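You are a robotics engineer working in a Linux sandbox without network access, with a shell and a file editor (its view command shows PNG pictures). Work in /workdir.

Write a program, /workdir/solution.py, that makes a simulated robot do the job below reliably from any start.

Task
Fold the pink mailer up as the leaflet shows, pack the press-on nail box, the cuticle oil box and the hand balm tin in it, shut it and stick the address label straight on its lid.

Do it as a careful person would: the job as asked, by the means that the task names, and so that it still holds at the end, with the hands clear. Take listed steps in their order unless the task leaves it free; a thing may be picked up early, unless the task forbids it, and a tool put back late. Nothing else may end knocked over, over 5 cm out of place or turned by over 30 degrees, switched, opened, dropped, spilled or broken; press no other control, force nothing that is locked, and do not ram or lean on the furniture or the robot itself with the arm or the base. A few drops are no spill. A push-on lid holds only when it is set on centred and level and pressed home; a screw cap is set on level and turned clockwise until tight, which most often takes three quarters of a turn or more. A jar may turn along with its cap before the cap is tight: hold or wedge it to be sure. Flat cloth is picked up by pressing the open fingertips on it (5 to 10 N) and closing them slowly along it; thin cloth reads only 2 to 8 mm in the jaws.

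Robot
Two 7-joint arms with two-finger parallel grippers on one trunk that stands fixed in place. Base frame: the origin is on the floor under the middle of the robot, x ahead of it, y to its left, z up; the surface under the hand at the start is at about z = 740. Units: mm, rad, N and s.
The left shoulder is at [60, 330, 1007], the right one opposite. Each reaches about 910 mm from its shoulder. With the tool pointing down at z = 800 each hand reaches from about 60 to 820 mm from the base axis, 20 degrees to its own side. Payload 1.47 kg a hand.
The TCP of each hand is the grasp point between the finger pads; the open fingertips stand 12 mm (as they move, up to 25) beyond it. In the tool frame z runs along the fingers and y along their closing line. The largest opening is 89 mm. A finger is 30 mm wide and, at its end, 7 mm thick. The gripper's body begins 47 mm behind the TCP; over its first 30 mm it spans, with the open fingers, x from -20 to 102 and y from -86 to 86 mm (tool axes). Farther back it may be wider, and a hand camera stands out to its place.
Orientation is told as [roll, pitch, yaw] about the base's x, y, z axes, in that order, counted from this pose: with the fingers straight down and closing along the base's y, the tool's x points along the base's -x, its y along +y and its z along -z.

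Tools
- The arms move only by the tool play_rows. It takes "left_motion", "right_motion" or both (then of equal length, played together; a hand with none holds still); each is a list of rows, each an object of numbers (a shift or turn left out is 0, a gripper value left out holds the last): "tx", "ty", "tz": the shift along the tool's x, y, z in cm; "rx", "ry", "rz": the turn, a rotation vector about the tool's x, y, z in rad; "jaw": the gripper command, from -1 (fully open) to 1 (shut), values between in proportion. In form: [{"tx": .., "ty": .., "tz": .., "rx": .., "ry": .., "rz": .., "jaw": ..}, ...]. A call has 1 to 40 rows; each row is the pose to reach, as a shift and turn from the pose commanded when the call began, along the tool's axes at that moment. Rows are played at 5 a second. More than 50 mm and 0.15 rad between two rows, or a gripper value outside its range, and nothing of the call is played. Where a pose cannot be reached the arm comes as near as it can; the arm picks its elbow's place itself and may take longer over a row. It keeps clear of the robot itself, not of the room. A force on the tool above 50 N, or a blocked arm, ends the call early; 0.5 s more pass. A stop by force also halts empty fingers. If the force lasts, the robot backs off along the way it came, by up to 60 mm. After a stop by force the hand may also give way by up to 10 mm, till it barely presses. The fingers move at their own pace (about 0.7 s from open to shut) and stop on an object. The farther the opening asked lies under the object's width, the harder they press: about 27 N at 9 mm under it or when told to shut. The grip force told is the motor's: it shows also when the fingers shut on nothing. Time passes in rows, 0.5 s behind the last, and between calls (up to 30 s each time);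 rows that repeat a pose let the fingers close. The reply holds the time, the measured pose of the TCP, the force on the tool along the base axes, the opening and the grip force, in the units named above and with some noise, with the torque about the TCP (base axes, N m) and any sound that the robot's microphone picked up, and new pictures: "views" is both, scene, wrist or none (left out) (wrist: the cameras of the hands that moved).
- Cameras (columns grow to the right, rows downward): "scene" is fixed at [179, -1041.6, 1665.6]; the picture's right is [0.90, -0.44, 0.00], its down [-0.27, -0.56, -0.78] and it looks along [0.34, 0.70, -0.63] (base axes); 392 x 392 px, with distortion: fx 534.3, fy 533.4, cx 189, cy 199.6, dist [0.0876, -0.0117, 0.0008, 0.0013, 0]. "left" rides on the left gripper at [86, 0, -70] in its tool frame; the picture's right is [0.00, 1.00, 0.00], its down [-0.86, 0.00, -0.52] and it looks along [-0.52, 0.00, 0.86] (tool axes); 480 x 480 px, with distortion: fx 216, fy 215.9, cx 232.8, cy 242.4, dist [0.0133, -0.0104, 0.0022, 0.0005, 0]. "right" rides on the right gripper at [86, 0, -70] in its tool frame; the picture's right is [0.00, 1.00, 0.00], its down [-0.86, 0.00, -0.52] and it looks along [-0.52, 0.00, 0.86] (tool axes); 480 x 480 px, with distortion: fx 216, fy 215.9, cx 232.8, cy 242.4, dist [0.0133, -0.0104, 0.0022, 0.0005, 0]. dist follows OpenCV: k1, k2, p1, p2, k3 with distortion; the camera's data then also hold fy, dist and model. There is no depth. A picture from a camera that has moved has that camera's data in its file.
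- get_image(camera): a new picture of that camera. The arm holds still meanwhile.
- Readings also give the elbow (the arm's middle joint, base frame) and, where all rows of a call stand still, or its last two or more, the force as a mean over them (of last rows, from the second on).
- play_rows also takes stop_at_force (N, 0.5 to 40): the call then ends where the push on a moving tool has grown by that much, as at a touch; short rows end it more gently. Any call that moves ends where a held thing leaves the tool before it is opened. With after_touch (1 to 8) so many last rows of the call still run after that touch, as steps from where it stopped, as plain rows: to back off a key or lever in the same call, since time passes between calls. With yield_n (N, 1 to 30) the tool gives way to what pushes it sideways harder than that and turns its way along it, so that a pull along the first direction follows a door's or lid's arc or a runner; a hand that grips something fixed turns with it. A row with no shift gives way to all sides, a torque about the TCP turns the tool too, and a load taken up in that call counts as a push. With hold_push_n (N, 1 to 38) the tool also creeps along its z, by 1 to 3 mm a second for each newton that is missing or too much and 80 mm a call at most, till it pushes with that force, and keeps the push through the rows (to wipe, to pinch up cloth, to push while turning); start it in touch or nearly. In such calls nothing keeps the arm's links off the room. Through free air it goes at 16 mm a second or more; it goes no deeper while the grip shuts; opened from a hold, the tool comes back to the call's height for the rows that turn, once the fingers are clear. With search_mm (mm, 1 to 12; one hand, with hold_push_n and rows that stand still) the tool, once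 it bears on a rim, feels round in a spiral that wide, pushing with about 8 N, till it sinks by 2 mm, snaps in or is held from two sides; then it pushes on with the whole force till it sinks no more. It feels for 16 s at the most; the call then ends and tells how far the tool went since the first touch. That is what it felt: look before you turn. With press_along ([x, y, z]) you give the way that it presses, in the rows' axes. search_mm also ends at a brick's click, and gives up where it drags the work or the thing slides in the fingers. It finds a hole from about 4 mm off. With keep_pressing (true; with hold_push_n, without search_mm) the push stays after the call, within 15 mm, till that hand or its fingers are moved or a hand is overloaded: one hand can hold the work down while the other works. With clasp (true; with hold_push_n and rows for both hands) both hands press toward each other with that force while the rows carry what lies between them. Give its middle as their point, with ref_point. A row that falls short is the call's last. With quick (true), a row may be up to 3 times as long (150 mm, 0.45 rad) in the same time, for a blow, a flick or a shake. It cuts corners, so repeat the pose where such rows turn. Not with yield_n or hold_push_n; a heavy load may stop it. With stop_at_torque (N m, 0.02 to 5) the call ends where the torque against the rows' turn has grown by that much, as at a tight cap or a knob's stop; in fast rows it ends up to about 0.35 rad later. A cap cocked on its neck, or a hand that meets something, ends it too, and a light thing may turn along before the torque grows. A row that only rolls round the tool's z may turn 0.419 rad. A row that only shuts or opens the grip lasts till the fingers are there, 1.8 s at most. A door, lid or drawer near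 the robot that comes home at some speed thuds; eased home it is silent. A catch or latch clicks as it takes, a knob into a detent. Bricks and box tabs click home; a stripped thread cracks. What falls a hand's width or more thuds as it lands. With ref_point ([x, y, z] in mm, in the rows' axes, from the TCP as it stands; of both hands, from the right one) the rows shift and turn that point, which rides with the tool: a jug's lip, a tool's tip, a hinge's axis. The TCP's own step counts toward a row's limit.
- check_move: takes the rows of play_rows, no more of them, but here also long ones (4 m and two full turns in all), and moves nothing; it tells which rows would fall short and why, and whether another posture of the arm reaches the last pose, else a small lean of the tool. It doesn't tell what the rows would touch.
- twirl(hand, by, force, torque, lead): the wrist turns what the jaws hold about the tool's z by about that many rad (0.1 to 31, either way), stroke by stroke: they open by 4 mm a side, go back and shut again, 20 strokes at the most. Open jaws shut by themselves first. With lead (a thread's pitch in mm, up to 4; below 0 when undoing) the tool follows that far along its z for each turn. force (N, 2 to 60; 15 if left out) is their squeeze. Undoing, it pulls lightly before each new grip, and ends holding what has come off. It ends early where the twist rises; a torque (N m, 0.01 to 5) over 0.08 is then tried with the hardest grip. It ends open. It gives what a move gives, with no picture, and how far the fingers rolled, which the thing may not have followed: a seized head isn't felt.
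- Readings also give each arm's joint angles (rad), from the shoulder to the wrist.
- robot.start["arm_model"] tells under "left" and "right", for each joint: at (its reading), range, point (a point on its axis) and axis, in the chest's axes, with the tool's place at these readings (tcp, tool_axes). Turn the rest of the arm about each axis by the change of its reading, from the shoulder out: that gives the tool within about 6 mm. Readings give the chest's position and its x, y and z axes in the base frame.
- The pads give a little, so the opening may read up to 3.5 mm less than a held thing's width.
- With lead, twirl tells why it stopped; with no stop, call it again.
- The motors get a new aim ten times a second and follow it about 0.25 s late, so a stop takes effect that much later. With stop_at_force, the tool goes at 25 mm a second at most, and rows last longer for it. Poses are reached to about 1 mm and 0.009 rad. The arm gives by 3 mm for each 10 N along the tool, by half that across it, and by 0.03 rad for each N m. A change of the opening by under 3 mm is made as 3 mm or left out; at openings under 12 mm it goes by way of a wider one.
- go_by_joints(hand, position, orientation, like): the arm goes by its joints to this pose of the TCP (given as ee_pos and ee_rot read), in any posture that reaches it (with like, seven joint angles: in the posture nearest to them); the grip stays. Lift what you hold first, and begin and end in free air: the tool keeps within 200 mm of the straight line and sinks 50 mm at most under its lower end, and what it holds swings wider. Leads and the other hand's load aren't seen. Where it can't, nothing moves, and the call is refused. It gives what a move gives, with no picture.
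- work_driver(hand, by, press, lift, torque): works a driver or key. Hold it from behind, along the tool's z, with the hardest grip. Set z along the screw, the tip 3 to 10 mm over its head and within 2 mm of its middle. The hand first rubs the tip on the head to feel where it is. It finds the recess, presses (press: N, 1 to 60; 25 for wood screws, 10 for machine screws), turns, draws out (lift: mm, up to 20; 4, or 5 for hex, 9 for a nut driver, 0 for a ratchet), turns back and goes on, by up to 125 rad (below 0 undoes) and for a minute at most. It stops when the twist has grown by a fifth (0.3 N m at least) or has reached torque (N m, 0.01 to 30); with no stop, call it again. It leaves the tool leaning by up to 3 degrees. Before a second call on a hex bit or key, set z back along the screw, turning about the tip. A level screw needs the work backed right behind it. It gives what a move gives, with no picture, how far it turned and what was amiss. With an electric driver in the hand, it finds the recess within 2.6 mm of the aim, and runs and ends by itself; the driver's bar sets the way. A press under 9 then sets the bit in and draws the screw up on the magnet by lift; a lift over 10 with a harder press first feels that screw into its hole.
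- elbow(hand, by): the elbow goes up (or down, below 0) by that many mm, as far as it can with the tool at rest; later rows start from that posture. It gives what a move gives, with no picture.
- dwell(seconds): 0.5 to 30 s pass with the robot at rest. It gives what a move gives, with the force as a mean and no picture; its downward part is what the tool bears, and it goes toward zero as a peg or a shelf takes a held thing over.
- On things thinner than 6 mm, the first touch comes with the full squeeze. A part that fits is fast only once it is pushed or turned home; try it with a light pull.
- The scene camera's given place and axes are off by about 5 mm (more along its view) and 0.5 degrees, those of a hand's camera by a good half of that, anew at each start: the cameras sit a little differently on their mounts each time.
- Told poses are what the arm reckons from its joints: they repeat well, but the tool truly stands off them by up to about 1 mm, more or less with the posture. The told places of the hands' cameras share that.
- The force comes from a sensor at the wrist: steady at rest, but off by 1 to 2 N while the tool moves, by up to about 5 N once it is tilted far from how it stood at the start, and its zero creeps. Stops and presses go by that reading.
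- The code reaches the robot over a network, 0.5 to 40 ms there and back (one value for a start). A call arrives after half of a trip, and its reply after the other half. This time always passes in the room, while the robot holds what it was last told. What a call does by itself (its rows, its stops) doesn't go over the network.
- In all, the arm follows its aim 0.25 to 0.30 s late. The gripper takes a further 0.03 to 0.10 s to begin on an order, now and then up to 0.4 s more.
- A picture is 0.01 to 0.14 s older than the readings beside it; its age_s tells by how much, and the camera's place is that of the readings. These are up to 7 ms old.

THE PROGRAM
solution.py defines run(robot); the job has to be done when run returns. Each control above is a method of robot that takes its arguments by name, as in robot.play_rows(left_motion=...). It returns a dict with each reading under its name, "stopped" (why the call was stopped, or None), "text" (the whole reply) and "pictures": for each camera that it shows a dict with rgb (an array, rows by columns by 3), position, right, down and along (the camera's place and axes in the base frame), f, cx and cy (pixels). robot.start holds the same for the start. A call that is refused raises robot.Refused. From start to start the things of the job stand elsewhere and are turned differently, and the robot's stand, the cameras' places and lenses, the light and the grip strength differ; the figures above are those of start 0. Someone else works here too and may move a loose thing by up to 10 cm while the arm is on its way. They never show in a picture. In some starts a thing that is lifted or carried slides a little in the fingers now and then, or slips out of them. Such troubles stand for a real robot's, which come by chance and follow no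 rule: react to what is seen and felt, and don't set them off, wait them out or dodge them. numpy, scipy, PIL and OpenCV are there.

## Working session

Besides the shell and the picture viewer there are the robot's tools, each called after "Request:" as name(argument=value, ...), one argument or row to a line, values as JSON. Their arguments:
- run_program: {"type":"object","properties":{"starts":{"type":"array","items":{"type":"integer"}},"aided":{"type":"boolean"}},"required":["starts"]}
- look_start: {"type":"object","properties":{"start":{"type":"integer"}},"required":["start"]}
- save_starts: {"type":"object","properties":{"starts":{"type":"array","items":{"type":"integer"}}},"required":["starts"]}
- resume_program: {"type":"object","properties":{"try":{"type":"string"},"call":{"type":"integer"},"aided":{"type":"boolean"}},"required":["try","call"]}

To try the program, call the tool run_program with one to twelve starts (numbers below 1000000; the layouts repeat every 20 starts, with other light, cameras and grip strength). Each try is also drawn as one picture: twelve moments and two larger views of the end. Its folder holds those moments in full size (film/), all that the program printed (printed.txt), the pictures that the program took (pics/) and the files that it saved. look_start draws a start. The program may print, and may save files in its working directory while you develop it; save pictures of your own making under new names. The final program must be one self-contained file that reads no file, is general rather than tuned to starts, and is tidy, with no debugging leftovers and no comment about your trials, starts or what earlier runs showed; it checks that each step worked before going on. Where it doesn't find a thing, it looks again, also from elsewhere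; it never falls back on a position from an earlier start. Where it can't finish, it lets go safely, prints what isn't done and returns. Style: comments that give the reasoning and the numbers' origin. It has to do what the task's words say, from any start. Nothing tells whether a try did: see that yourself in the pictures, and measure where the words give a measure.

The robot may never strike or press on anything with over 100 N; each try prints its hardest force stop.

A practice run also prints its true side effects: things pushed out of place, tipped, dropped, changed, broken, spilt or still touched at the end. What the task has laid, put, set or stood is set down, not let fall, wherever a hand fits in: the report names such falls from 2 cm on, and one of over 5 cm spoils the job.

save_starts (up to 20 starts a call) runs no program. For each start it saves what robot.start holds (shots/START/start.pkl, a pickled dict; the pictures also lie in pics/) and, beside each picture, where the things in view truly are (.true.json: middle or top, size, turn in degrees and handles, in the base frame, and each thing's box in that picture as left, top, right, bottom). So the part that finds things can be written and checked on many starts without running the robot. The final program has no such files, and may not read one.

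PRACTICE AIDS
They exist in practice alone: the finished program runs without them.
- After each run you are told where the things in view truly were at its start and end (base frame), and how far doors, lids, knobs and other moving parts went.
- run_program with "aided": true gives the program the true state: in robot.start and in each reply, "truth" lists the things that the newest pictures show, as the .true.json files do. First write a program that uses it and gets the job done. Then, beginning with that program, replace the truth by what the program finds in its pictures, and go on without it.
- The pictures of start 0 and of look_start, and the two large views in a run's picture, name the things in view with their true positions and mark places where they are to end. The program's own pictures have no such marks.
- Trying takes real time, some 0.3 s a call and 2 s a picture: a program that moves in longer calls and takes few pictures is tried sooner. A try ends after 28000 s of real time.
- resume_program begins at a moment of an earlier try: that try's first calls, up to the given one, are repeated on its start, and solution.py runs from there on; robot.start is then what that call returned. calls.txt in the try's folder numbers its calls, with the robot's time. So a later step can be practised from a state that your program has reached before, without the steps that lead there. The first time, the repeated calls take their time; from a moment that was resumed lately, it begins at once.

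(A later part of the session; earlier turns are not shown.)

```bash
cd /workdir && cat src/e_fold.py
```

```text
# ---------------------------------------------------------------- folding the tray
# A crease that is bent and let go keeps only about 0.57 of (bend - 10 degrees), so every panel is
# bent far past the angle at which it is to stay. All poses are worked out in the mailer's frame.

HELD_CARD = (1.5, 5.0)                           # the opening with one layer of card in the jaws
FLAPS = [(-223, 223, -60, 60)]                   # room that the side panels take while they lie flat
BLANK = FLAPS + [(-150, 150, -118, 118), (-136, 136, 118, 225), (-83, 83, 225, 283)]
# Corners of the shut fingers' end, from its middle: the pads, and the ribs on their backs.
FINGER_END = np.array([(i * x, j * y, z) for x, y, z in ((15, 6, 0), (8, 12.6, -7.5))
                       for i in (-1, 1) for j in (-1, 1)])


def holds(arms, side, limits=HELD_CARD):
    return limits[0] < arms.gap(side) < limits[1]


def against(point, normal, R):
    """Shut fingers that just touch the face of the card whose middle is at `point`."""
    return tips_at(point + normal * (MID + (-(FINGER_END @ R.T) @ normal).max()), R, 0)


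def drag_to_edge(bench):
    """Flat card can't be picked off the table, so slide the blank until its front wall overhangs
    the edge by 30 mm. Fingertips that stand apart can turn it as well. The arm gives under the
    friction, so the blank lags by some 8 mm and 7 degrees; that much is added."""
    arms = bench.arms
    for attempt in range(7):
        goal = bench.roomiest([], BLANK, [bench.edge + 84], (0, bench.mailer["y"]))
        side = RIGHT if goal.origin[1] < 0 else LEFT
        box = bench.box
        shift, turn = goal.origin - box.origin, goal.yaw - box.yaw
        if attempt and abs(shift[0]) < 6 and abs(shift[1]) < 20 and abs(turn) < 5:
            return side
        touch = box(tips_at((0, 30, CARD + 3), aim(-Z, side * X), 70))
        bench.hover(-side, 270, OPEN)
        arms.fly({side: touch.raised(70)})
        bench.see_mailer([side, -side])
        if np.linalg.norm(bench.box.origin - box.origin) > 15:
            continue
        arms.move(side, touch)
        arms.press(side, 15)
        start = arms.at[side]
        end = start.turned(Z, start.p, turn + np.clip(2 * turn, -7, 7))
        path = goal.point(0, 30, 0) - box.point(0, 30, 0)
        end = end.shifted(path + unit(path) * 8)
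        # The shift leads the turn: first away from the leaflet and the feeder, then square.
        arms.move(side, start.shifted((end.p - start.p) * 0.6), end, step=8, hold_push_n=15)
        arms.move(side, arms.at[side].raised(20))
        arms.move(side, arms.at[side].raised(110))
        bench.mailer.update(x=goal.origin[0], y=goal.origin[1], yaw=goal.yaw)
        bench.see_mailer([side, -side])
    raise Trouble("the blank could not be slid to the table's edge")


def wall_grip(side, wall=90, lean=90, gap=0, depth=26):
    """The front wall, raised by `wall`, with its edge on the lower pad `depth` behind the tip. The
    hand rises by `lean` and tilts 20 degrees to its own side, so that both hands fit on the wall."""
    c, s = cos_sin(wall)
    edge = vec(side * 40, -WALL_V - 58.5 * c, MID + 58.5 * s)
    c, s = cos_sin(lean)
    out, up = vec(0, -c, s), vec(0, s, c)
    R = aim(-(out + side * X * np.tan(np.radians(20))), side * X)
    return tips_at(edge - out * depth + up * max(0, gap / 2 - MID), R, gap)


def pin(bench, side, v):
    """Hold the card down with shut fingertips, leaning out of the other hand's way."""
    pose = bench.box(tips_at((side * 60, v, 12), aim((-0.4 * side, -0.35, -1), side * X), 0))
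    bench.arms.fly({side: pose.raised(35)})
    bench.arms.move(side, pose)
    bench.arms.press(side, 20, keep=True)


def raise_front_wall(bench):
    """One hand pins the floor. The other hooks a finger under the overhanging wall and carries the
    edge up on it before it shuts: jaws that shut under the flat wall only shove the blank away."""
    arms = bench.arms
    for attempt in range(3):
        side = -drag_to_edge(bench)
        box = bench.box
        pin(bench, -side, 20)
        under = box(wall_grip(side, 0, 60, OPEN, 18)).raised(-8)
        arms.fly({side: under.backed(35).raised(60)})
        arms.move(side, under.backed(35), under)
        arms.move(side, *[box(wall_grip(side, a, 60, OPEN, 18 + a / 8)) for a in range(0, 61, 5)])
        arms.move(side, *[box(wall_grip(side, 60, 60, gap)) for gap in (80, 70, 60, 50, 40, 30, 22, 15, 8, 0, 0, 0)])
        arms.move(side, *[box(wall_grip(side, a, a)) for a in range(65, 91, 5)])
        bench.hover(-side, 270)
        if holds(arms, side, (1.5, 8)):
            arms.ease(side)
            bench.holder, bench.mailer["front"] = side, 88.0
            bench.see_mailer([-side, side], {"front": 5})
            return
        arms.grip(side, 30)
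        arms.move(side, arms.at[side].backed(70))
        bench.hover(side, 270)
        bench.see_mailer([side, -side], {"front": 40})
    raise Trouble("the front wall could not be gripped")


def crease_back_wall(bench):
    """The long lid hangs on the back wall and would give first, so the crease is made from the other
    side: the back wall is pinned and the floor swung over it by the front wall, to 145 degrees,
    where the ears meet the side panels. Set down again, the wall stands at about 65 degrees."""
    arms, side = bench.arms, bench.holder
    grip = bench.box.local(arms.at[side])
    # Near enough for the hand to reach over, with the crease on the table and clear of the leaflet.
    x = np.clip(400, bench.edge - 40, bench.edge + 20)
    here = bench.roomiest([(-223, 223, 60, 165)], BLANK, [x], (x, bench.mailer["y"]))

    def swung(box, floor, wall, lift=0.0):
        return box(grip.turned(-X, vec(0, -WALL_V, MID), wall - 90)
                   .turned(-X, vec(0, WALL_V, MID), floor)).raised(lift)

    def wall(floor):
        return np.interp(floor, (0, 100, 145), (90, -10, -25))      # keeps the hand nearly upright

    bench.slide(side, here)
    pin(bench, -side, 90)
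    arms.move(side, *[swung(here, a, wall(a)) for a in range(5, 101, 5)])
    away = arms.at[-side].backed(30)
    arms.move(-side, away, away.shifted(here.way(-side * 150, 0, 120)))
    arms.move(side, *[swung(here, a, wall(a), -1.5) for a in (*range(105, 146, 5), 145, 145)])
    there = bench.roomiest([(0, 290, -110, 90)], FLAPS, tray_xs(bench), (450, -40))
    arms.move(side, *[swung(here, a, wall(a), (145 - a) / 6) for a in range(140, 99, -5)],
              swung(there, 95, -10, 8),
              *[swung(there, a, max(-10, 90 - 1.25 * a), min(8, a / 10)) for a in range(90, -1, -5)])
    if not holds(arms, side):
        raise Trouble("the front wall slipped out of the fingers")
    bench.mailer.update(x=there.origin[0], y=there.origin[1], back=65.0)
    bench.hover(-side, 270)
    bench.see_mailer([-side, side], {"back": 10, "lid": 4, "front": 4})


def tray_xs(bench):
    """From where the whole floor lies on the table to a little behind that."""
    return bench.edge + np.arange(65, 131, 5.0)


def hand_over(bench, side):
    """Let that hand hold the front wall, and free the other."""
    arms = bench.arms
    if bench.holder == side:
        return
    grip = bench.box(wall_grip(side))
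    bench.hover(side, 270, 30)
    arms.fly({side: grip.backed(60).opened(30)})
    arms.move(side, grip.opened(30))
    arms.grip(side, 0)
    if not holds(arms, side):
        raise Trouble("the front wall could not be handed over")
    bench.holder = side
    let_go(bench, -side)


def let_go(bench, side):
    bench.arms.grip(side, 25, rows=4)
    bench.arms.move(side, bench.arms.at[side].backed(70))


def ear_push(side, end, wall, ear, lean, out=34, up=22, forward=0):
    """Shut fingers behind the ear of that wall, `out` from its crease and `up` along the wall."""
    c, s = cos_sin(wall)
    along, inward = vec(0, end * c, s), vec(0, -end * s, c)
    c, s = cos_sin(ear)
    point = vec(side * EAR_U, end * WALL_V, MID) + along * up + (side * X * c + inward * s) * out
    R = aim(-Z - side * X * np.tan(np.radians(lean)) + Y * np.tan(np.radians(forward)), -Y)
    return against(point, side * X * s - inward * c, R)


def fold_ears(bench, side):
    """Sweep both ears of one side round to 170 degrees, which leaves them at about 85. The hand
    comes back the same way, so that it doesn't brush them open."""
    arms = bench.arms
    hand_over(bench, -side)
    if side == LEFT:
        # Room for the fingers that will get under the left panel, within that hand's easy reach.
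        bench.slide(-side, bench.roomiest([], FLAPS + [(-255, 0, -40, 10)], tray_xs(bench), (450, -80)))
    else:
        bench.slide(-side, bench.roomiest([(0, 290, -110, 90)], FLAPS, tray_xs(bench), (450, -40)))
    bench.hover(side, 35)
    bench.see_mailer([side, -side], {"back": 5, "lid": 4, "front": 4})
    box, wall = bench.box, bench.mailer["back"]
    sweep = (*range(-10, 171, 12), 170, *range(150, 69, -20))

    def front(ear):
        return box(ear_push(side, FRONT, 90, ear, 15))

    def back(ear):
        # The hand starts out sideways to get in under the wing, and ends leaning away from the lid.
        return box(ear_push(side, BACK, wall, ear, np.interp(ear, (45, 100), (40, 15)),
                            np.interp(ear, (0, 60), (42, 34)), np.interp(ear, (0, 60), (22, 18)),
                            np.interp(ear, (45, 100), (0, 10 + max(0, wall - 65)))))

    arms.fly({side: front(-20).raised(70)})
    arms.move(side, front(-20), *map(front, sweep), front(70).raised(60))
    beside = back(-15).shifted(box.way(side * 32, 0, 25))
    arms.move(side, beside.shifted(box.way(0, -60, 30)), beside, back(-15))
    arms.move(side, *map(back, sweep), back(70).shifted(box.way(side * 30, -30, 60)))
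    bench.mailer.update({("front ear", side): 85.0, ("back ear", side): 85.0})
    bench.hover(side, 35)
    bench.see_mailer([side, -side], {"back": 5, "lid": 4, "front": 4, ("front ear", side): 8, ("back ear", side): 8})


def square_walls(bench):
    """A side panel only rolls over ears whose walls stand upright. The left fingertips press on
    the left ears' top edges and draw the back wall up by them; the right hand then takes the tips
    of both right ears in one grip, which holds both walls and the whole tray."""
    arms, box = bench.arms, bench.box

    def over_ears(w):
        return box(tips_at((-96, 28, w), aim((0.15, 0.035, -1), -X), 60))

    def round_ears(u, w, gap):
        return box(tips_at((u, 0, w), aim((0, 0.12, -1), -Y), gap))

    bench.hover(LEFT, 270, 60)
    arms.fly({LEFT: over_ears(90)})
    arms.move(LEFT, over_ears(66))
    arms.press(LEFT, 5)
    arms.move(LEFT, arms.at[LEFT].shifted(box.way(0, -30, -6)), step=2.6, hold_push_n=6)
    arms.press(LEFT, 14, keep=True)
    let_go(bench, RIGHT)
    bench.hover(RIGHT, 35, 30)
    arms.fly({RIGHT: round_ears(97, 90, 30)})
    arms.move(RIGHT, round_ears(97, 9, 30))
    arms.move(RIGHT, *[round_ears(u, 9, 0) for u in np.linspace(97, EAR_U, 6)])
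    if not holds(arms, RIGHT):
        raise Trouble("the right ears could not be gripped")
    arms.move(LEFT, arms.at[LEFT].shifted(box.way(-10, 0, 40)))
    bench.mailer.update({"back": 89.0, "front": 88.0, ("front ear", RIGHT): 90.0, ("back ear", RIGHT): 90.0})


# The fingertips' way round a side panel: u, w, the hand's lean and its opening. Shut fingers raise
# the panel; from the top on the outer finger backs the outer wall while the inner one draws the
# panel's far half over the ears and down.
ROLL = [(206, 9.5, 45, 0), (182, 54, 45, 0), (144, 81, 45, 0), (114.6, 81, 52, 25), (94, 68.5, 52, 46),
        (81.7, 54, 35, 47), (80.4, 40.3, 20, 41), (84, 33, 10, 31), (85, 24, 4, 29), (86, 16, 0, 30)]


def roll_side(bench, side):
    """Roll a side panel over the ears until its tabs click into the floor, and keep hold of it."""
    arms = bench.arms
    bench.hover(side, 35)
    bench.see_mailer([side, -side], {"back": 3, "lid": 4, "front": 3})
    box, held = bench.box, arms.at[-side]

    def at(u, w, lean, gap):
        c, s = cos_sin(lean)
        return box(tips_at((side * u, -15, w), aim((-side * s, 0, -c), -Y), gap))

    # The other hand tips the tray by 5.5 degrees: the panel's end rises 30 mm, room for the fingers.
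    tipped = held.turned(box.way(0, -side, 0), box.point(-side * OUTER_U, 0, 0), 5.5)
    arms.fly({side: at(262, 90, 45, 0)})
    arms.play({side: [at(262, 60, 45, 0), at(226, 9.5, 45, 0), at(*ROLL[0]), at(*ROLL[0])],
               -side: [tipped, tipped, tipped, held]})
    arms.heard = ""
    arms.move(side, *[at(*key) for key in between(ROLL, 4)])
    # A pinch bends the inner wall home; the tabs drop into their slots as the jaws ease off.
    for u in (EAR_U - 5, *[EAR_U] * 4):
        arms.move(side, *[at(u, 14, 0, 0)] * 8)
        if "click" in arms.heard and holds(arms, side, (7, 12)):
            bench.mailer.update({("outer", side): 90.0, ("top", side): 81.0, ("inner", side): 99.0,
                                 ("front ear", side): 90.0, ("back ear", side): 90.0})
            arms.grip(-side, 30, rows=4)
            arms.move(-side, arms.at[-side].raised(85))
            return
        arms.move(side, *[at(u, 14, 0, 36)] * 4)
    raise Trouble(f"the {NAME[side]} wall did not lock")


def fold_right_ears(bench):
    fold_ears(bench, RIGHT)


def fold_left_ears(bench):
    fold_ears(bench, LEFT)


def roll_left_side(bench):
    square_walls(bench)
    roll_side(bench, LEFT)


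def roll_right_side(bench):
    # The right hand works from far out, so it needs room beside or before the feeder.
    bench.slide(LEFT, bench.roomiest([(0, 370, -130, 45)], [(-100, 255, -60, 60)], tray_xs(bench), (450, 40)))
    roll_side(bench, RIGHT)
```

```bash
cd /workdir && cat src/f_pack.py src/g_shut.py src/h_label.py
```

```text
# ---------------------------------------------------------------- packing
# The goods lie side by side within 73 mm of the middle, which leaves room for the lid's wings.
# For each: u and v where it is lowered, the hand's turn, and the u to which it is then slid; the
# finger beside the oil box nudges the nail box over. The turn keeps the hand off wall and lid.

PLACES = {NAILS: (-34, 2, 0, -34), OIL: (25, 5, 0, 4), TIN: (46, 0, 55, 46)}
LEANING = rot(Y, -8) @ DOWN                      # leans the hand away from the standing lid
TIP_HEIGHT = 5.0                                 # fingertips above a thing's underside
TRAY_HEIGHT = 62.0


def place_tray(bench):
    """Slide the tray to where it stays, with room for the left hand to pick and for the right hand
    to lie level with the label, and let go of it."""
    goal = bench.roomiest([(0, 400, -70, 20), (0, 190, -100, 90)], [(-270, 100, -130, 130)],
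                          tray_xs(bench), (450, -60))
    bench.slide(RIGHT, goal)
    bench.arms.grip(RIGHT, 30, rows=4)
    bench.arms.move(RIGHT, bench.arms.at[RIGHT].raised(85))
    bench.hover(RIGHT, 35)


def grasp(bench, good):
    """The grasp across the thing, of the possible turns the one that keeps the fingers clearest of
    its neighbours and the camera off the lid, and otherwise needs the least turning later."""
    model, box = bench.things[good], bench.box
    others = np.vstack([block.border(there) for block, there in bench.things.items() if block is not good])

    def pose(yaw):
        return tips_at(frame_of(model).point(0, 0, TIP_HEIGHT), rot(Z, yaw) @ LEANING, good.width)

    def cost(yaw):
        p, R, _ = pose(yaw)
        beside = np.abs((others - p) @ R)[:, :2] - (15, good.width / 2 + 20)
        u, v, _ = box.R.T @ (p + R @ vec(86, 0, -70) - box.origin)
        to_lid = np.hypot(max(abs(u) - 135, 0), v - 61)
        return yaw + 100 * max(5 - beside.max(1).min(), 0) + 100 * max(45 - to_lid, 0)

    yaws = np.arange(25, 326, 10) if good.round else (model["yaw"] - 10) % 180 + vec(10, 190)
    return pose(min(yaws, key=cost))


def locate(bench, good):
    """Find the thing again from straight above. If it has been moved, look wider from higher up."""
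    for height, span in ((110, 40), (260, 200), (330, 350)):
        bench.arms.fly({LEFT: grasp(bench, good).raised(height).opened(min(good.width + 30, OPEN))})
        before = frame_of(bench.things[good]).origin
        if bench.find(good, bench.look(LEFT), span):
            return height == 110 and np.linalg.norm(frame_of(bench.things[good]).origin - before) < 15
    raise Trouble(f"the {good.name} was not found")


def pick(bench, good):
    """Take the thing off the table, and tell if that worked."""
    arms = bench.arms
    if not locate(bench, good):
        return False
    pose = grasp(bench, good).opened(good.width + 14)
    arms.fly({LEFT: pose.raised(good.height + 8)})
    if not arms.move(LEFT, pose, stop_at_force=5):
        # 4 mm under its width is about the lightest grip that these jaws have.
        if abs(arms.grip(LEFT, good.width - 4) - good.width) < 3.6:
            return True
        arms.grip(LEFT, good.width + 14)
    arms.move(LEFT, arms.at[LEFT].raised(60))
    return False


def put_in(bench, good):
    """Carry the thing low over the table, lift it over the side wall and set it down by touch."""
    arms, box = bench.arms, bench.box
    u, v, turn, final_u = PLACES[good]

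    def at(u, v, w, turn=turn):
        R = rot(Z, 90 + turn) @ LEANING
        return box(tips_at((u, v, w + TIP_HEIGHT), R, good.width)).opened(None)

    arms.carrying = True
    arms.move(LEFT, arms.at[LEFT].raised(30))
    arms.fly({LEFT: at(-215, -10, 30, max(turn, 30))})
    arms.move(LEFT, at(-165, -5, TRAY_HEIGHT + 14), at(u, v - 4, TRAY_HEIGHT + 14), at(u, v, 30))
    if arms.move(LEFT, at(u, v, -2), stop_at_force=3) and final_u != u:
        arms.move(LEFT, arms.at[LEFT].raised(2), arms.at[LEFT].raised(2).shifted(box.way(final_u - u, 0, 0)), step=8)
        arms.move(LEFT, arms.at[LEFT].raised(-4), stop_at_force=3)
    arms.carrying = False
    arms.grip(LEFT, good.width + 6, rows=4)
    out = arms.at[LEFT].shifted(box.way(0, -5, 85))
    arms.move(LEFT, out)
    bench.things[good] = dict(zip("xyz", box.point(final_u, v, CARD)), yaw=box.yaw + 90)


def pack_goods(bench):
    place_tray(bench)
    for good in GOODS:
        bench.hover(LEFT, 35)
        bench.see_mailer([LEFT, RIGHT], {"back": 2, "lid": 4})
        for attempt in range(6):
            if pick(bench, good):
                put_in(bench, good)
                break
        else:
            raise Trouble(f"the {good.name} could not be picked up")


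# ---------------------------------------------------------------- shutting

LID_AT = vec(0, 61.5, 60.3)                      # the lid's crease, with the back wall upright
LID_LENGTH = LID_V - BACK_V


def slanted(side):
    """Fingers pointing in and down from that side, closing across the standing lid."""
    return aim((-side, 0, -1), side * X)


def wing_sweep(side, wing):
    """Shut fingers behind a wing of the standing lid, 32 mm from its crease."""
    c, s = cos_sin(wing)
    return against(vec(side * (WING_U + 32 * c), LID_AT[1] - 32 * s, 128), vec(side * s, c, 0), slanted(side))


def wing_pinch(side, wing):
    """Open jaws with one finger on the wing and the other behind the lid, ready to squeeze."""
    c, s = cos_sin(wing)
    turn = rot(Z, side * np.interp(wing, (100, 150), (25, 0)))
    R, across, normal = turn @ slanted(side), turn @ Y, vec(side * s, c, 0)
    front = vec(side * (WING_U + 26 * c), LID_AT[1] - 26 * s, 122) + normal * (MID + 15 * abs(R[:, 0] @ normal))
    gap = (LID_AT[1] + np.interp(wing, (100, 150), (18, 4)) - front[1]) / across[1]
    return tips_at(front + across * gap / 2, R, gap)


def flap_sweep(side, flap):
    """Shut fingers behind the tuck flap of the standing lid, 34 mm from its crease."""
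    c, s = cos_sin(flap)
    point = LID_AT + vec(side * 10, 0.5 - 34 * s, LID_LENGTH + 34 * c)
    return against(point, vec(0, c, s), aim(-Z, side * X))


def closing_side(bench):
    """The hand on whose side the mailer stands has the reach to work over its middle."""
    return LEFT if bench.mailer["y"] > 0 else RIGHT


def crease_lid(bench):
    """Fold the tuck flap and both wings far enough to stay inside the walls. The mailer is light,
    so one hand always holds the lid. The first wing is squeezed flat, and that squeeze is the hold
    while the other hand folds the second."""
    arms, side = bench.arms, closing_side(bench)
    for s in NAME:
        bench.hover(s, 270, 40 * (s != side))
    bench.see_mailer([LEFT, RIGHT], {"back": 2, "lid": 4})
    box = bench.box

    def fold_wing(s, top):
        arms.fly({s: box(wing_sweep(s, -25)).shifted(box.way(s * 60, 0, 60))})
        path = [box(wing_sweep(s, a)) for a in (-25, *range(-10, top, 12), top, top, *range(top - 20, 59, -20))]
        arms.move(s, *path, path[-1].shifted(box.way(s * 50, 0, 50)))

    hold = box(tips_at((-side * 74, LID_AT[1], 112), slanted(-side), 0))
    arms.fly({-side: hold.backed(90).opened(40)})
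    arms.move(-side, hold.opened(40))
    arms.grip(-side, 0)
    if not holds(arms, -side):
        raise Trouble("the lid could not be gripped")

    path = [box(flap_sweep(side, a)) for a in (-20, *range(-10, 161, 10), 160, *range(140, 39, -20))]
    arms.move(side, arms.at[side].raised(90))
    arms.fly({side: path[0].raised(50)})
    arms.move(side, *path, path[-1].raised(30), path[-1].shifted(box.way(side * 150, 30, 60)))

    fold_wing(side, 150)
    arms.fly({side: box(wing_pinch(side, 65)).backed(70)})
    arms.move(side, *[box(wing_pinch(side, a)) for a in (65, *range(72, 161, 8))])
    arms.move(side, *[box(tips_at((side * (WING_U - 24), LID_AT[1] - 2, 122), slanted(side), 0))] * 5)
    if not holds(arms, side, (3.5, 12)):
        raise Trouble("the lid's wing could not be squeezed flat")

    arms.grip(-side, 30, rows=4)
    arms.move(-side, hold.backed(90).opened(30))
    fold_wing(-side, 190)
    path = [box(wing_pinch(side, a)) for a in range(160, 59, -20)]
    arms.move(side, *path, path[-1].backed(60))
    bench.mailer.update({"flap": 78.0, ("wing", side): 103.0, ("wing", -side): 85.0})


def cage(side, lid, flap, out):
    """Jaws over the crease between lid and tuck flap, with the lid `lid` degrees short of shut: the
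    rear fingertip is on the lid, the front one on the flap, `out` from the crease."""
    c, s = cos_sin(lid)
    crease, normal = vec(side * 10, 59.5 - LID_LENGTH * c, LID_AT[2] + LID_LENGTH * s), vec(0, s, c)
    tilt = rot(X, -0.7 * max(0, lid - flap / 2))
    c, s = cos_sin(lid - flap)
    front = crease + vec(0, -c, s) * out + vec(0, s, c) * MID
    gap = (MID - (front - crease) @ normal) / (tilt @ Y @ normal)
    return tips_at(front + tilt @ Y * gap / 2, aim(tilt @ -Z, side * X), gap)


def lid_push(side, lid):
    """The rear fingertip on the lid near its front edge, the front one clear of the front wall."""
    c, s = cos_sin(lid)
    front = 59.5 - LID_LENGTH * c - 14
    rear = 59.5 - (LID_LENGTH - 50) * c + MID * s
    w = LID_AT[2] + (LID_LENGTH - 50) * s + MID * c
    return tips_at((side * 10, (front + rear) / 2, w), aim(-Z, side * X), rear - front)


# How far the lid is short of shut, the flap's fold, and the front finger's place on the flap. The
# flap is bent in past square just while its end passes the front wall.
CLOSING = [(86, 72, 30), (70, 80, 32), (50, 90, 30), (35, 102, 28), (24, 106, 24), (17, 102, 19)]


def shut_lid(bench):
    arms, side = bench.arms, closing_side(bench)
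    for s in NAME:
        bench.hover(s, 270)
    bench.see_mailer([LEFT, RIGHT], {"back": 2, "lid": 6, "flap": 8, ("wing", LEFT): 8, ("wing", RIGHT): 8})
    box = bench.box
    over = box(cage(side, 86, 66, 30))
    over = over.opened(over.gap + 16)
    arms.move(side, arms.at[side].raised(50))
    arms.fly({side: over.raised(50)})
    arms.move(side, over, *[box(cage(side, *key)) for key in (CLOSING[0], *between(CLOSING, 4))])
    arms.move(side, *[box(lid_push(side, a)) for a in (14, 11, 8, 6, 4, 2, 1, 0, -1, -2, -3)], stop_at_force=15)
    arms.move(side, arms.at[side].raised(15), step=5)
    arms.move(side, arms.at[side].raised(60))
    bench.hover(side, 270)
    bench.mailer.update({"lid": 90.0, "flap": 90.0, ("wing", LEFT): 90.0, ("wing", RIGHT): 90.0})
    bench.see_mailer([LEFT, RIGHT], {"lid": 5})
    if bench.mailer["lid"] < 85:
        raise Trouble("the lid did not stay shut")


# ---------------------------------------------------------------- the label
# The label's frame is like the mailer's: u along its length, v towards the feeder. It is handled as
# three stiff thirds that bend at u = 16 and u = -16. A straight pull would drag the feeder along;
# peeled from its right end it comes off with a few newtons.

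THIRD = LABEL.length / 3
BEND = vec(THIRD / 2, 0, 0)
PINCH = vec(34, -27, 0)                          # on the strip that stands out from the feeder
ON_LID = (20, 0, 62.5)                           # the label's middle, as the leaflet shows it


def label_grip(roll, bend=BEND, gap=0):
    """Level fingers on the label's right third, which is rolled up by `roll` about its bend; the
    bend is then brought to `bend`."""
    return tips_at(PINCH, aim(-X, Y), 0).turned(-Y, BEND, roll).shifted(bend - BEND).opened(gap)


def arc(centre_u, radius, deg):
    c, s = cos_sin(deg)
    return vec(centre_u + radius * c, 0, radius * s)


def hanging_label_shape(model):
    """The label hanging from the fingers, with its thirds sloping down by three angles."""
    frame, ends = frame_of(model), [BEND + arc(0, THIRD, model["held"]), BEND]
    for slope in (model["middle"], model["free"]):
        ends.append(ends[-1] - arc(0, THIRD, slope))
    ends, half = np.array(ends) @ frame.R.T + frame.origin, frame.way(0, LABEL.width / 2, 0)
    return [vec(a - half, a + half, b + half, b - half) for a, b in zip(ends, ends[1:])]


def peel_label(bench):
    arms = bench.arms
    for attempt in range(4):
        was = frame_of(bench.things[LABEL])
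        arms.fly({RIGHT: was(tips_at((0, -10, 120 + 60 * attempt), aim(-Z, Y), 24))})
        views = bench.look(RIGHT)
        if not bench.find(LABEL, views, 200):
            continue
        label = frame_of(bench.things[LABEL])
        arms.fly({RIGHT: label(label_grip(40, gap=24)).raised(60)})
        views += bench.look(RIGHT)
        model, agreeing = fit(views, LABEL.shape, bench.things[LABEL], dict(x=3, y=3, z=1, yaw=2), WHITE, spacing=4)
        if agreeing < 150:
            continue
        bench.things[LABEL], label = model, frame_of(model)
        beside = label(label_grip(0, gap=24)).backed(35)
        arms.move(RIGHT, beside.raised(50), beside, label(label_grip(0, gap=24)))
        arms.grip(RIGHT, 0)
        arms.carrying = True
        second = arc(-THIRD / 2, THIRD, 40)
        bends = [arc(-THIRD / 2, THIRD, a) for a in np.linspace(0, 40, 13)]
        bends += [second + arc(-THIRD, THIRD, a) for a in np.linspace(0, 40, 13)]
        arms.move(RIGHT, *[label(label_grip(a)) for a in range(4, 41, 4)],
                  *[label(label_grip(40, bend)) for bend in bends])
        arms.move(RIGHT, arms.at[RIGHT].raised(40))
        return
    raise Trouble("the label was not found")


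def stick_label(bench):
    arms = bench.arms
    peel_label(bench)
    box = bench.box
    lid = Frame(box.point(*ON_LID), box.yaw)
    arms.fly({RIGHT: lid(label_grip(10, BEND + 70 * Z)), LEFT: lid(tips_at((-30, 0, 150), aim(-Z, -X), 60))})
    model = dict(zip("xyz", lid.point(0, 0, 70)), yaw=lid.yaw, held=10.0, middle=22.0, free=30.0)
    model, agreeing = fit(bench.look(LEFT), hanging_label_shape, model,
                          dict(x=4, y=4, yaw=5, middle=10, free=10), WHITE, spacing=4)
    # Lay the hand's path so that the label as it really hangs, not as it was meant to, lands square.
    seen = Frame((model["x"], model["y"], lid.origin[2]), model["yaw"])

    def laying(roll, bend):
        return lid(seen.local(lid(label_grip(roll, bend))))

    def dab(u, v, w, gap=0):
        return lid(tips_at((u, v, w), aim((0.35, 0, -1), -X), gap))

    # The free end touches first; the bend then swings down about it, so that the label lies flat.
    arms.play({RIGHT: [laying(10, arc(-48, 63.8, 26) + 6 * Z)], LEFT: [dab(-THIRD, 0, 70)]})
    arms.move(RIGHT, *[laying(np.interp(a, (3, 26), (40, 10)), arc(-48, 63.8, a)) for a in range(26, -1, -2)])
    arms.move(LEFT, dab(-THIRD, 0, 5))
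    arms.press(LEFT, 10, keep=True)
    arms.carrying = False
    arms.grip(RIGHT, 8, rows=4)
    away = arms.at[RIGHT].backed(35)
    arms.move(RIGHT, away, step=8)
    arms.move(RIGHT, away.backed(40).raised(120))
    # Dab each third down, in the middle and with parted fingertips along both edges.
    depth = lid.local(arms.measured(LEFT)).p[2] - lid.local(dab(-THIRD, 0, 0)).p[2] - 2
    arms.move(LEFT, arms.at[LEFT].raised(15))
    for gap in (0, 36):
        arms.move(LEFT, *[dab(u, 0, w, gap) for u in (-THIRD, 0, THIRD) for w in (12, 12, 4, depth, depth, depth, 12)])
    arms.move(LEFT, arms.at[LEFT].raised(110))
    model = dict(zip("xyz", lid.origin), yaw=lid.yaw)
    model, agreeing = fit(bench.look(LEFT), LABEL.shape, model, dict(x=5, y=5, yaw=5), WHITE, spacing=4)
```

```bash
cd /workdir; cat dv.py lg.sh ov.py mont.py; cat /tmp/t1.py; cat /tmp/t4.py; ls runs | tail -20; nproc
```

```text
import glob, json, pickle, time
for _f in sorted(glob.glob('/workdir/src/[a-y]_*.py')): exec(open(_f).read())
np.set_printoptions(precision=2, suppress=True, linewidth=170)
from truth import things
def pic(path):
    c = json.load(open(path.replace('.png', '.json'))); c['rgb'] = cv2.imread(path)[:, :, ::-1].copy(); return c
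def overlay(view, faces, colour, scale=2, spacing=6):
    im = cv2.resize(np.ascontiguousarray(np.asarray(view.camera['rgb'])[:, :, ::-1]), None, fx=scale, fy=scale, interpolation=cv2.INTER_CUBIC)
    mix, edges = edge_points(faces, spacing)
    ch, n, px = find_outline(view, faces, mix, edges, colour, 3)
    for f in faces: cv2.polylines(im, [np.round(((view.project(f) + .5) * scale - .5) * 16).astype(np.int32)], True, (255, 0, 0), 1, cv2.LINE_AA, 4)
    m = ((view.project(mix[ch] @ np.vstack(faces)) - px) * n).sum(1)
    for p, e in zip(px, m): cv2.circle(im, tuple(np.round((p + .5) * scale - .5).astype(int)), 2, (0, 255, 0) if abs(e) < 1 else (0, 0, 255), -1)
    return im
#!/bin/bash
# lg.sh run [pattern]: the lines of a run's log that matter
d=$(ls -d /workdir/runs/${1:-}* | tail -1); grep -E "${2:-FIT|ROOM|STEP|!!|TROUBLE|MOUNTS}" $d/log.txt | cut -c1-${3:-250}
# ov.py run size first count : pictures of a run with the fit made from them
import sys,os
exec(open('/workdir/dv.py').read())
run=sorted(glob.glob('/workdir/runs/%s*'%sys.argv[1]))[-1]; S=int(sys.argv[2])
fits=pickle.load(open(run+'/fits.pkl','rb')); ims=[]
fs=sorted(f for f in glob.glob(run+'/pics/*.png') if 'scene' not in f)
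for n in map(int,sys.argv[3:]):
    k,name,m,cams=[f for f in fits if f[0]==n][-1]
    for cam,mount in cams:
        for f in fs:
            c=json.load(open(f.replace('.png','.json')))
            if np.allclose(c['position'],cam,atol=0.06): best=f
        v=View(pic(best),mount); b={b.name:b for b in GOODS+(LABEL,)}.get(name)
        im=overlay(v,b.shape(m) if b else mailer_shape(m),b.colour if b else PINK); cv2.putText(im,'%d %s'%(n,os.path.basename(best)),(5,30),0,1,(0,255,255),2)
        ims.append(cv2.resize(im[:800],(S,S*800//960),interpolation=cv2.INTER_AREA))
n=min(len(ims),max(1,1300//S))
while len(ims)%n: ims.append(ims[0]*0)
cv2.imwrite('/workdir/v/a.png',np.vstack([np.hstack(ims[i:i+n]) for i in range(0,len(ims),n)]))
import sys,glob,cv2,numpy as np,os
# mont.py run cam size idx...   (idx: picture numbers, or 'last:N')
run=sorted(glob.glob('/workdir/runs/%s*'%sys.argv[1]))[-1] if sys.argv[1]!='-' else sorted(glob.glob('/workdir/runs/*'))[-1]
cams=sys.argv[2].split(','); S=int(sys.argv[3])
fs=sorted(f for f in glob.glob(run+'/pics/*.png') if any(f.endswith(c+'.png') for c in cams))
a=sys.argv[4:]
if a and a[0].startswith('last'): fs=fs[-int(a[0][5:]):]
elif a: fs=[f for f in fs if int(os.path.basename(f)[:3]) in map(int,a)]
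ims=[cv2.resize(cv2.imread(f),(S,S),interpolation=cv2.INTER_AREA if S<400 else cv2.INTER_CUBIC) for f in fs]
for im,f in zip(ims,fs): cv2.putText(im,os.path.basename(f)[:-4],(5,15),0,0.5,(0,255,255),1)
n=min(len(ims),max(1,1280//S))
while len(ims)%n: ims.append(ims[0]*0)
cv2.imwrite('/workdir/v/a.png',np.vstack([np.hstack(ims[i:i+n]) for i in range(0,len(ims),n)])); print(run,[os.path.basename(f) for f in fs])
exec(open('/workdir/dv.py').read())
EJ=json.load(open('edges.json'))
def table_edge(views, x, y, z):
    half=100; cell=2.0
    best=[]
    for view in views:
        wood=view.on_plane(view.mask(WOOD)*view.value,(x-170,y),z,half,cell)
        val=view.on_plane(view.value,(x-170,y),z,half,cell)
        rise=(wood[4:]-val[:-4])*(val[:-4]>0)
        prof=np.median(rise,axis=1)
        k=prof.argmax()
        d=np.maximum(np.median(val[k+1:k+5]-val[k:k+4],axis=1),0)
        best.append((round(x-170+(k+0.5+d@np.arange(4)/d.sum()-half)*cell,1),round(prof[k])))
    return best
ims=[]
for i in range(20):
    st=pickle.load(open(f'shots/{i}/start.pkl','rb')); T=things(i)
    views=[View(st['pictures'][h],np.zeros(6)) for h in ('right','left')]
    t0=time.time()
    m,sc=search(views,mailer_shape,{**FLAT,'x':540,'y':0,'z':740,'yaw':-90},PINK,740,300,range(-135,-44,4),cell=4)
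    m,ag=fit(views,mailer_shape,m,{'x':10,'y':10,'yaw':5},PINK)
    t=T['pink mailer']; out='%2d M %.2f %4.0f %s'%(i,sc,ag,np.round([m['x']-t['centre'][0],m['y']-t['centre'][1],m['yaw']-t['yaw']]).astype(int))
    for g in GOODS+(LABEL,):
        z=815.3 if g is LABEL else 740
        c={'x':m['x']+50,'y':m['y']+(-320 if g is LABEL else 280),'z':z,'yaw':-90}
        a,sc=search(views,g.shape,c,g.colour,z+g.height,250,[0] if g.round else range(-180,0,10))
        a,ag=fit(views,g.shape,a,{'x':10,'y':10,'yaw':10},g.colour,spacing=4)
        t=T[g.name]; out+=' | %.2f %3.0f %s'%(sc,ag,np.round([a['x']-t['centre'][0],a['y']-t['centre'][1],0 if g.round else (a['yaw']-t['yaw']+90)%180-90]).astype(int))
    print(out,EJ[str(i)],table_edge(views,m['x'],m['y'],740),'%.1f'%(time.time()-t0))
import warnings; warnings.simplefilter('ignore')
exec(open('/workdir/dv.py').read())
import sys
POW=0; BIAS=0
_c=View.contrast; _fo=find_outline
def contrast(self,colour,region):
    c=_c(self,colour,region)
    return c if colour.low is None else c*(200/(self.value+10))**POW
View.contrast=contrast
def find_outline(*a):
    ch,n,px=_fo(*a); return ch,n,px-BIAS*n
D={}
for run in sorted(glob.glob('runs/060_*')):
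    fs=sorted(f for f in glob.glob(run+'/pics/*.png') if 'scene' not in f); D[int(run.split('start')[1])]=fs
def test(settled,show=False):
    allm=[];allg=[];sds=[];outs=[]
    for i,fs in D.items():
        use=fs[:2]+[f for k,f in enumerate(fs[2:]) if (k//2)%2==settled]
        M={'left':np.zeros(6),'right':np.zeros(6)}; views=[View(pic(f),M['left' if 'left' in f else 'right']) for f in use]
        T=things(i); t=T['pink mailer']; m={**FLAT,'x':t['centre'][0],'y':t['centre'][1],'z':740,'yaw':t['yaw']}
        m,ag=fit(views,mailer_shape,m,dict(x=10,y=10,z=1,yaw=5),PINK,list(M.values()))
        faces=mailer_shape(m); mix,edges=edge_points(faces,4); C=np.vstack(faces); E=[]
        for v in views:
            ch,n,px=find_outline(v,faces,mix,edges,PINK,3); e=-((v.project(mix[ch]@C)-px)*n).sum(1); E+=list(e[np.abs(e)<2])
            m1,ag=fit([v],mailer_shape,m,dict(x=5,y=5,yaw=3),PINK,reaches=(3,2))
            if ag>400: allm.append([m1['x']-m['x'],m1['y']-m['y']])
            for g in GOODS+(LABEL,):
                t=T[g.name]; g0=dict(x=t['centre'][0],y=t['centre'][1],z=815.3 if g is LABEL else 740,yaw=t['yaw'])
                g1,ag=fit([v],g.shape,g0,dict(x=10,y=10,yaw=10),g.colour,spacing=4,reaches=(4,2,2))
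                if ag>2.2*g.length: allg.append([g1['x']-g0['x'],g1['y']-g0['y']])
        sds.append(np.std(E)); outs.append(np.mean(E)); t=T['pink mailer']
        if show: print(i,np.round([m['x']-t['centre'][0],m['y']-t['centre'][1],m['z']-740,m['yaw']-t['yaw']],1),M)
    print('settled',settled,'pow',POW,'bias',BIAS,'sd',np.round(sds,2),'out',np.round(outs,2),'single-view rms',np.sqrt(np.mean(np.square(allm),0)),'goods rms',np.sqrt(np.mean(np.square(allg),0)),len(allg))
test(0); test(1,True)
for POW,BIAS in ((0,0.3),(0.5,0),(0.5,0.3)): test(1)
047_start0
048_start0
049_start0
050_start0
050_start3
050_start7
051_start7
052_start7
053_start0
054_start0
055_start0
055_start5
056_start5
057_start0
058_start0
059_start0
060_start0
060_start10
060_start5
060_start7
2
```

```bash
cd /workdir && cat x_cal.py; tail -20 solution.py; ./lg.sh 059 | tail -40; ls runs/059_start0 runs/059_start0/pics; cat truth.py; cat edges.json
```

```text
def run(robot):
    arms = Arms(robot)
    m = [t for t in robot.start['truth'] if t['name'] == 'pink mailer'][0]; F = Frame(m['centre'][:2] + [740], m['yaw'])
    c = F.point(0, 50, 0)
    park = {s: Pose(vec(400, -s * 380, 1050), DOWN, 0) for s in NAME}
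    for s in (RIGHT, LEFT):
        arms.fly({-s: park[-s]})
        for yaw, h, lean in ((0, 230, 0), (90, 200, 0), (180, 230, 0), (180, 150, 30), (270, 200, 0), (270, 100, 0), (90, 100, 0), (0, 100, 0)):
            R = rot(X, s * lean) @ rot(Z, -s * yaw) @ DOWN
            arms.fly({s: Pose(c + Z * h + vec(0, -s * lean * 3, 0), R, 0)})
            robot.get_image(camera=NAME[s])

def table_edge(views, blank):
    """The x of the table's front edge: where the dark floor turns to bright wood, before the blank."""
    centre, half, cell, found = (blank["x"] - 170, blank["y"]), 100, 2.0, []
    for view in views:
        wood = view.on_plane(view.mask(WOOD) * view.value, centre, blank["z"], half, cell)
        value = view.on_plane(view.value, centre, blank["z"], half, cell)
        rise = np.median((wood[3:] - value[:-3]) * (value[:-3] > 0), axis=1)
        if rise.max() > 20:
            found.append(centre[0] + (rise.argmax() + 1.5 - half) * cell)
    if not found:
        raise Trouble("the table's edge was not found")
    return float(np.median(found))
def run(robot):
    b = Bench(robot); arms = b.arms
    m = [t for t in robot.start['truth'] if t['name'] == 'pink mailer'][0]
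    x, y = min(m['centre'][0], 520), np.clip(m['centre'][1], -120, 120)
    for yaw, height, dx, dy in ((25, 270, 40, 150), (110, 200, 0, 175), (190, 270, -40, 150), (270, 170, 0, 150), (280, 280, 40, 110)):
        arms.fly({s: Pose(vec(x + dx, y - s * dy, 740 + height), upright(s, yaw), 60) for s in NAME})
        b.look(LEFT, RIGHT); arms.take(robot.dwell(seconds=0.5)); b.look(LEFT, RIGHT)
==== STEP 6 roll the right side wall call 119
ROOM [448.6  40.  740.3]
FIT pink mailer agree 525 like [0.99, 0.96] x=449.2 y=35.4 yaw=-90.0 back=88.2 lid=-1.7 front=88.2 ERR [ 0.2 -3.6  0. ] BW=87 FW=91 LBE=90 LFE=90 LIW=100 LOW=90 LWT=80 RBE=80 RFE=84
#130 roll_right_side:944/roll_side:924 t=240.8  r4  !! heard: click, click
==== STEP 7 pack the goods call 133
ROOM [ 448.6 -120.   740.3]
FIT pink mailer agree 375 like [0.95, 0.99] x=447.1 y=-122.9 yaw=-89.8 back=89.1 lid=-0.1 ERR [ 0.1 -2.9  0.2] BW=89 FW=90 LBE=90 LFE=90 LIW=98 LOW=90 LWT=81 RBE=90 RFE=90 RIW=98 ROW=90 RWT=81
FIT press-on nail box agree 444 like  x=511.7 y=212.6 yaw=-100.6 ERR [ 0.7 -0.4 -0.6] 
#149 pack_goods:1045/put_in:1028 t=267.1  l1 stop_at_force=3 !! stopped in row 1 (left hand): the force on the tool changed by as much as was asked; the commanded pose now lies on the row's line, as far along as the tool got
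FIT pink mailer agree 330 like [0.93, 0.99] x=447.9 y=-123.0 yaw=-89.8 back=89.5 lid=-0.0 ERR [ 0.9 -3.   0.2] BW=89 FW=90 LBE=90 LFE=90 LIW=98 LOW=90 LWT=81 RBE=90 RFE=90 RIW=98 ROW=90 RWT=81
FIT cuticle oil box agree 484 like  x=623.3 y=208.9 yaw=-132.5 ERR [ 0.3 -1.1 -0.5] 
FIT cuticle oil box agree 104 like  x=586.4 y=266.7 yaw=-132.1 ERR [-29.6 -35.3   2.9] 
FIT cuticle oil box agree 360 like  x=617.3 y=300.8 yaw=-134.1 ERR [ 1.3 -1.2  0.9] 
FIT cuticle oil box agree 516 like  x=616.9 y=301.9 yaw=-135.2 ERR [ 0.9 -0.1 -0.2] 
#174 pack_goods:1045/put_in:1028 t=296.0  l1 stop_at_force=3 !! stopped in row 1 (left hand): the force on the tool changed by as much as was asked; the commanded pose now lies on the row's line, as far along as the tool got
#176 pack_goods:1045/put_in:1030 t=298.4  l1 stop_at_force=3 !! stopped in row 1 (left hand): the force on the tool changed by as much as was asked; the commanded pose now lies on the row's line, as far along as the tool got
FIT pink mailer agree 369 like [0.89, 0.93] x=447.3 y=-122.7 yaw=-89.7 back=89.9 lid=-0.5 ERR [ 0.3 -3.7  0.3] BW=89 FW=90 LBE=90 LFE=90 LIW=98 LOW=90 LWT=81 RBE=90 RFE=90 RIW=98 ROW=90 RWT=81
FIT hand balm tin agree 332 like  x=696.1 y=125.3 yaw=-3.8 ERR [ 0.1 -0.7 82.2] 
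#190 pack_goods:1045/put_in:1028 t=316.8  l1 stop_at_force=3 !! stopped in row 1 (left hand): the force on the tool changed by as much as was asked; the commanded pose now lies on the row's line, as far along as the tool got
==== STEP 8 fold the lid's flaps call 192
FIT pink mailer agree 558 like [0.91, 0.78] x=449.2 y=-117.6 yaw=-89.2 back=89.3 lid=0.4 ERR [1.2 2.4 0.8] BW=89 FW=90 LBE=90 LFE=90 LIW=98 LOW=90 LWT=81 RBE=90 RFE=90 RIW=98 ROW=90 RWT=81
FIT pink mailer agree 414 like [0.91, 0.8] x=449.1 y=-118.4 yaw=-89.9 back=89.3 lid=-0.1 ERR [1.1 1.6 0.1] BW=89 FW=90 LBE=90 LFE=90 LIW=98 LOW=90 LWT=81 RBE=90 RFE=90 RIW=98 ROW=90 RWT=81
FIT pink mailer agree 450 like [0.9, 0.76] x=449.0 y=-119.0 yaw=-89.9 back=89.4 lid=-0.5 ERR [1.  1.  0.1] BW=89 FW=90 LBE=90 LFE=90 LIW=98 LOW=90 LWT=81 RBE=90 RFE=90 RIW=98 ROW=90 RWT=81
TROUBLE the mailer does not look as it should
runs/059_start0:
calls.txt
film
film.png
fits.pkl
log.txt
pics
printed.txt
solution.py
states.pkl

runs/059_start0/pics:
148_right.json
148_right.png
149_left.json
149_left.png
167_left.json
167_left.png
168_right.json
168_right.png
170_left.json
170_left.png
182_left.json
182_left.png
183_right.json
183_right.png
186_left.json
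186_left.png
193_left.json
193_left.png
195_left.json
195_left.png
197_left.json
197_left.png
211_left.json
211_left.png
212_right.json
212_right.png
215_left.json
215_left.png
230_left.json
230_left.png
231_right.json
231_right.png
232_left.json
232_left.png
233_right.json
233_right.png
234_left.json
234_left.png
235_right.json
235_right.png
236_left.json
236_left.png
237_right.json
237_right.png
import json
def things(i):
    d={}
    for c in ['scene','right','left']:
        t=json.load(open(f'/workdir/shots/{i}/pics/000_{c}.true.json'))
        for th in t['things']: d.setdefault(th['name'],th)
    return d
{"0": 381, "1": 425, "2": 328, "3": 383, "4": 377, "5": 378, "6": 380, "7": 330, "8": 333, "9": 377, "10": 429, "11": 375, "12": 327, "13": 380, "14": 376, "15": 378, "16": 330, "17": 380, "18": 334, "19": 327}
```

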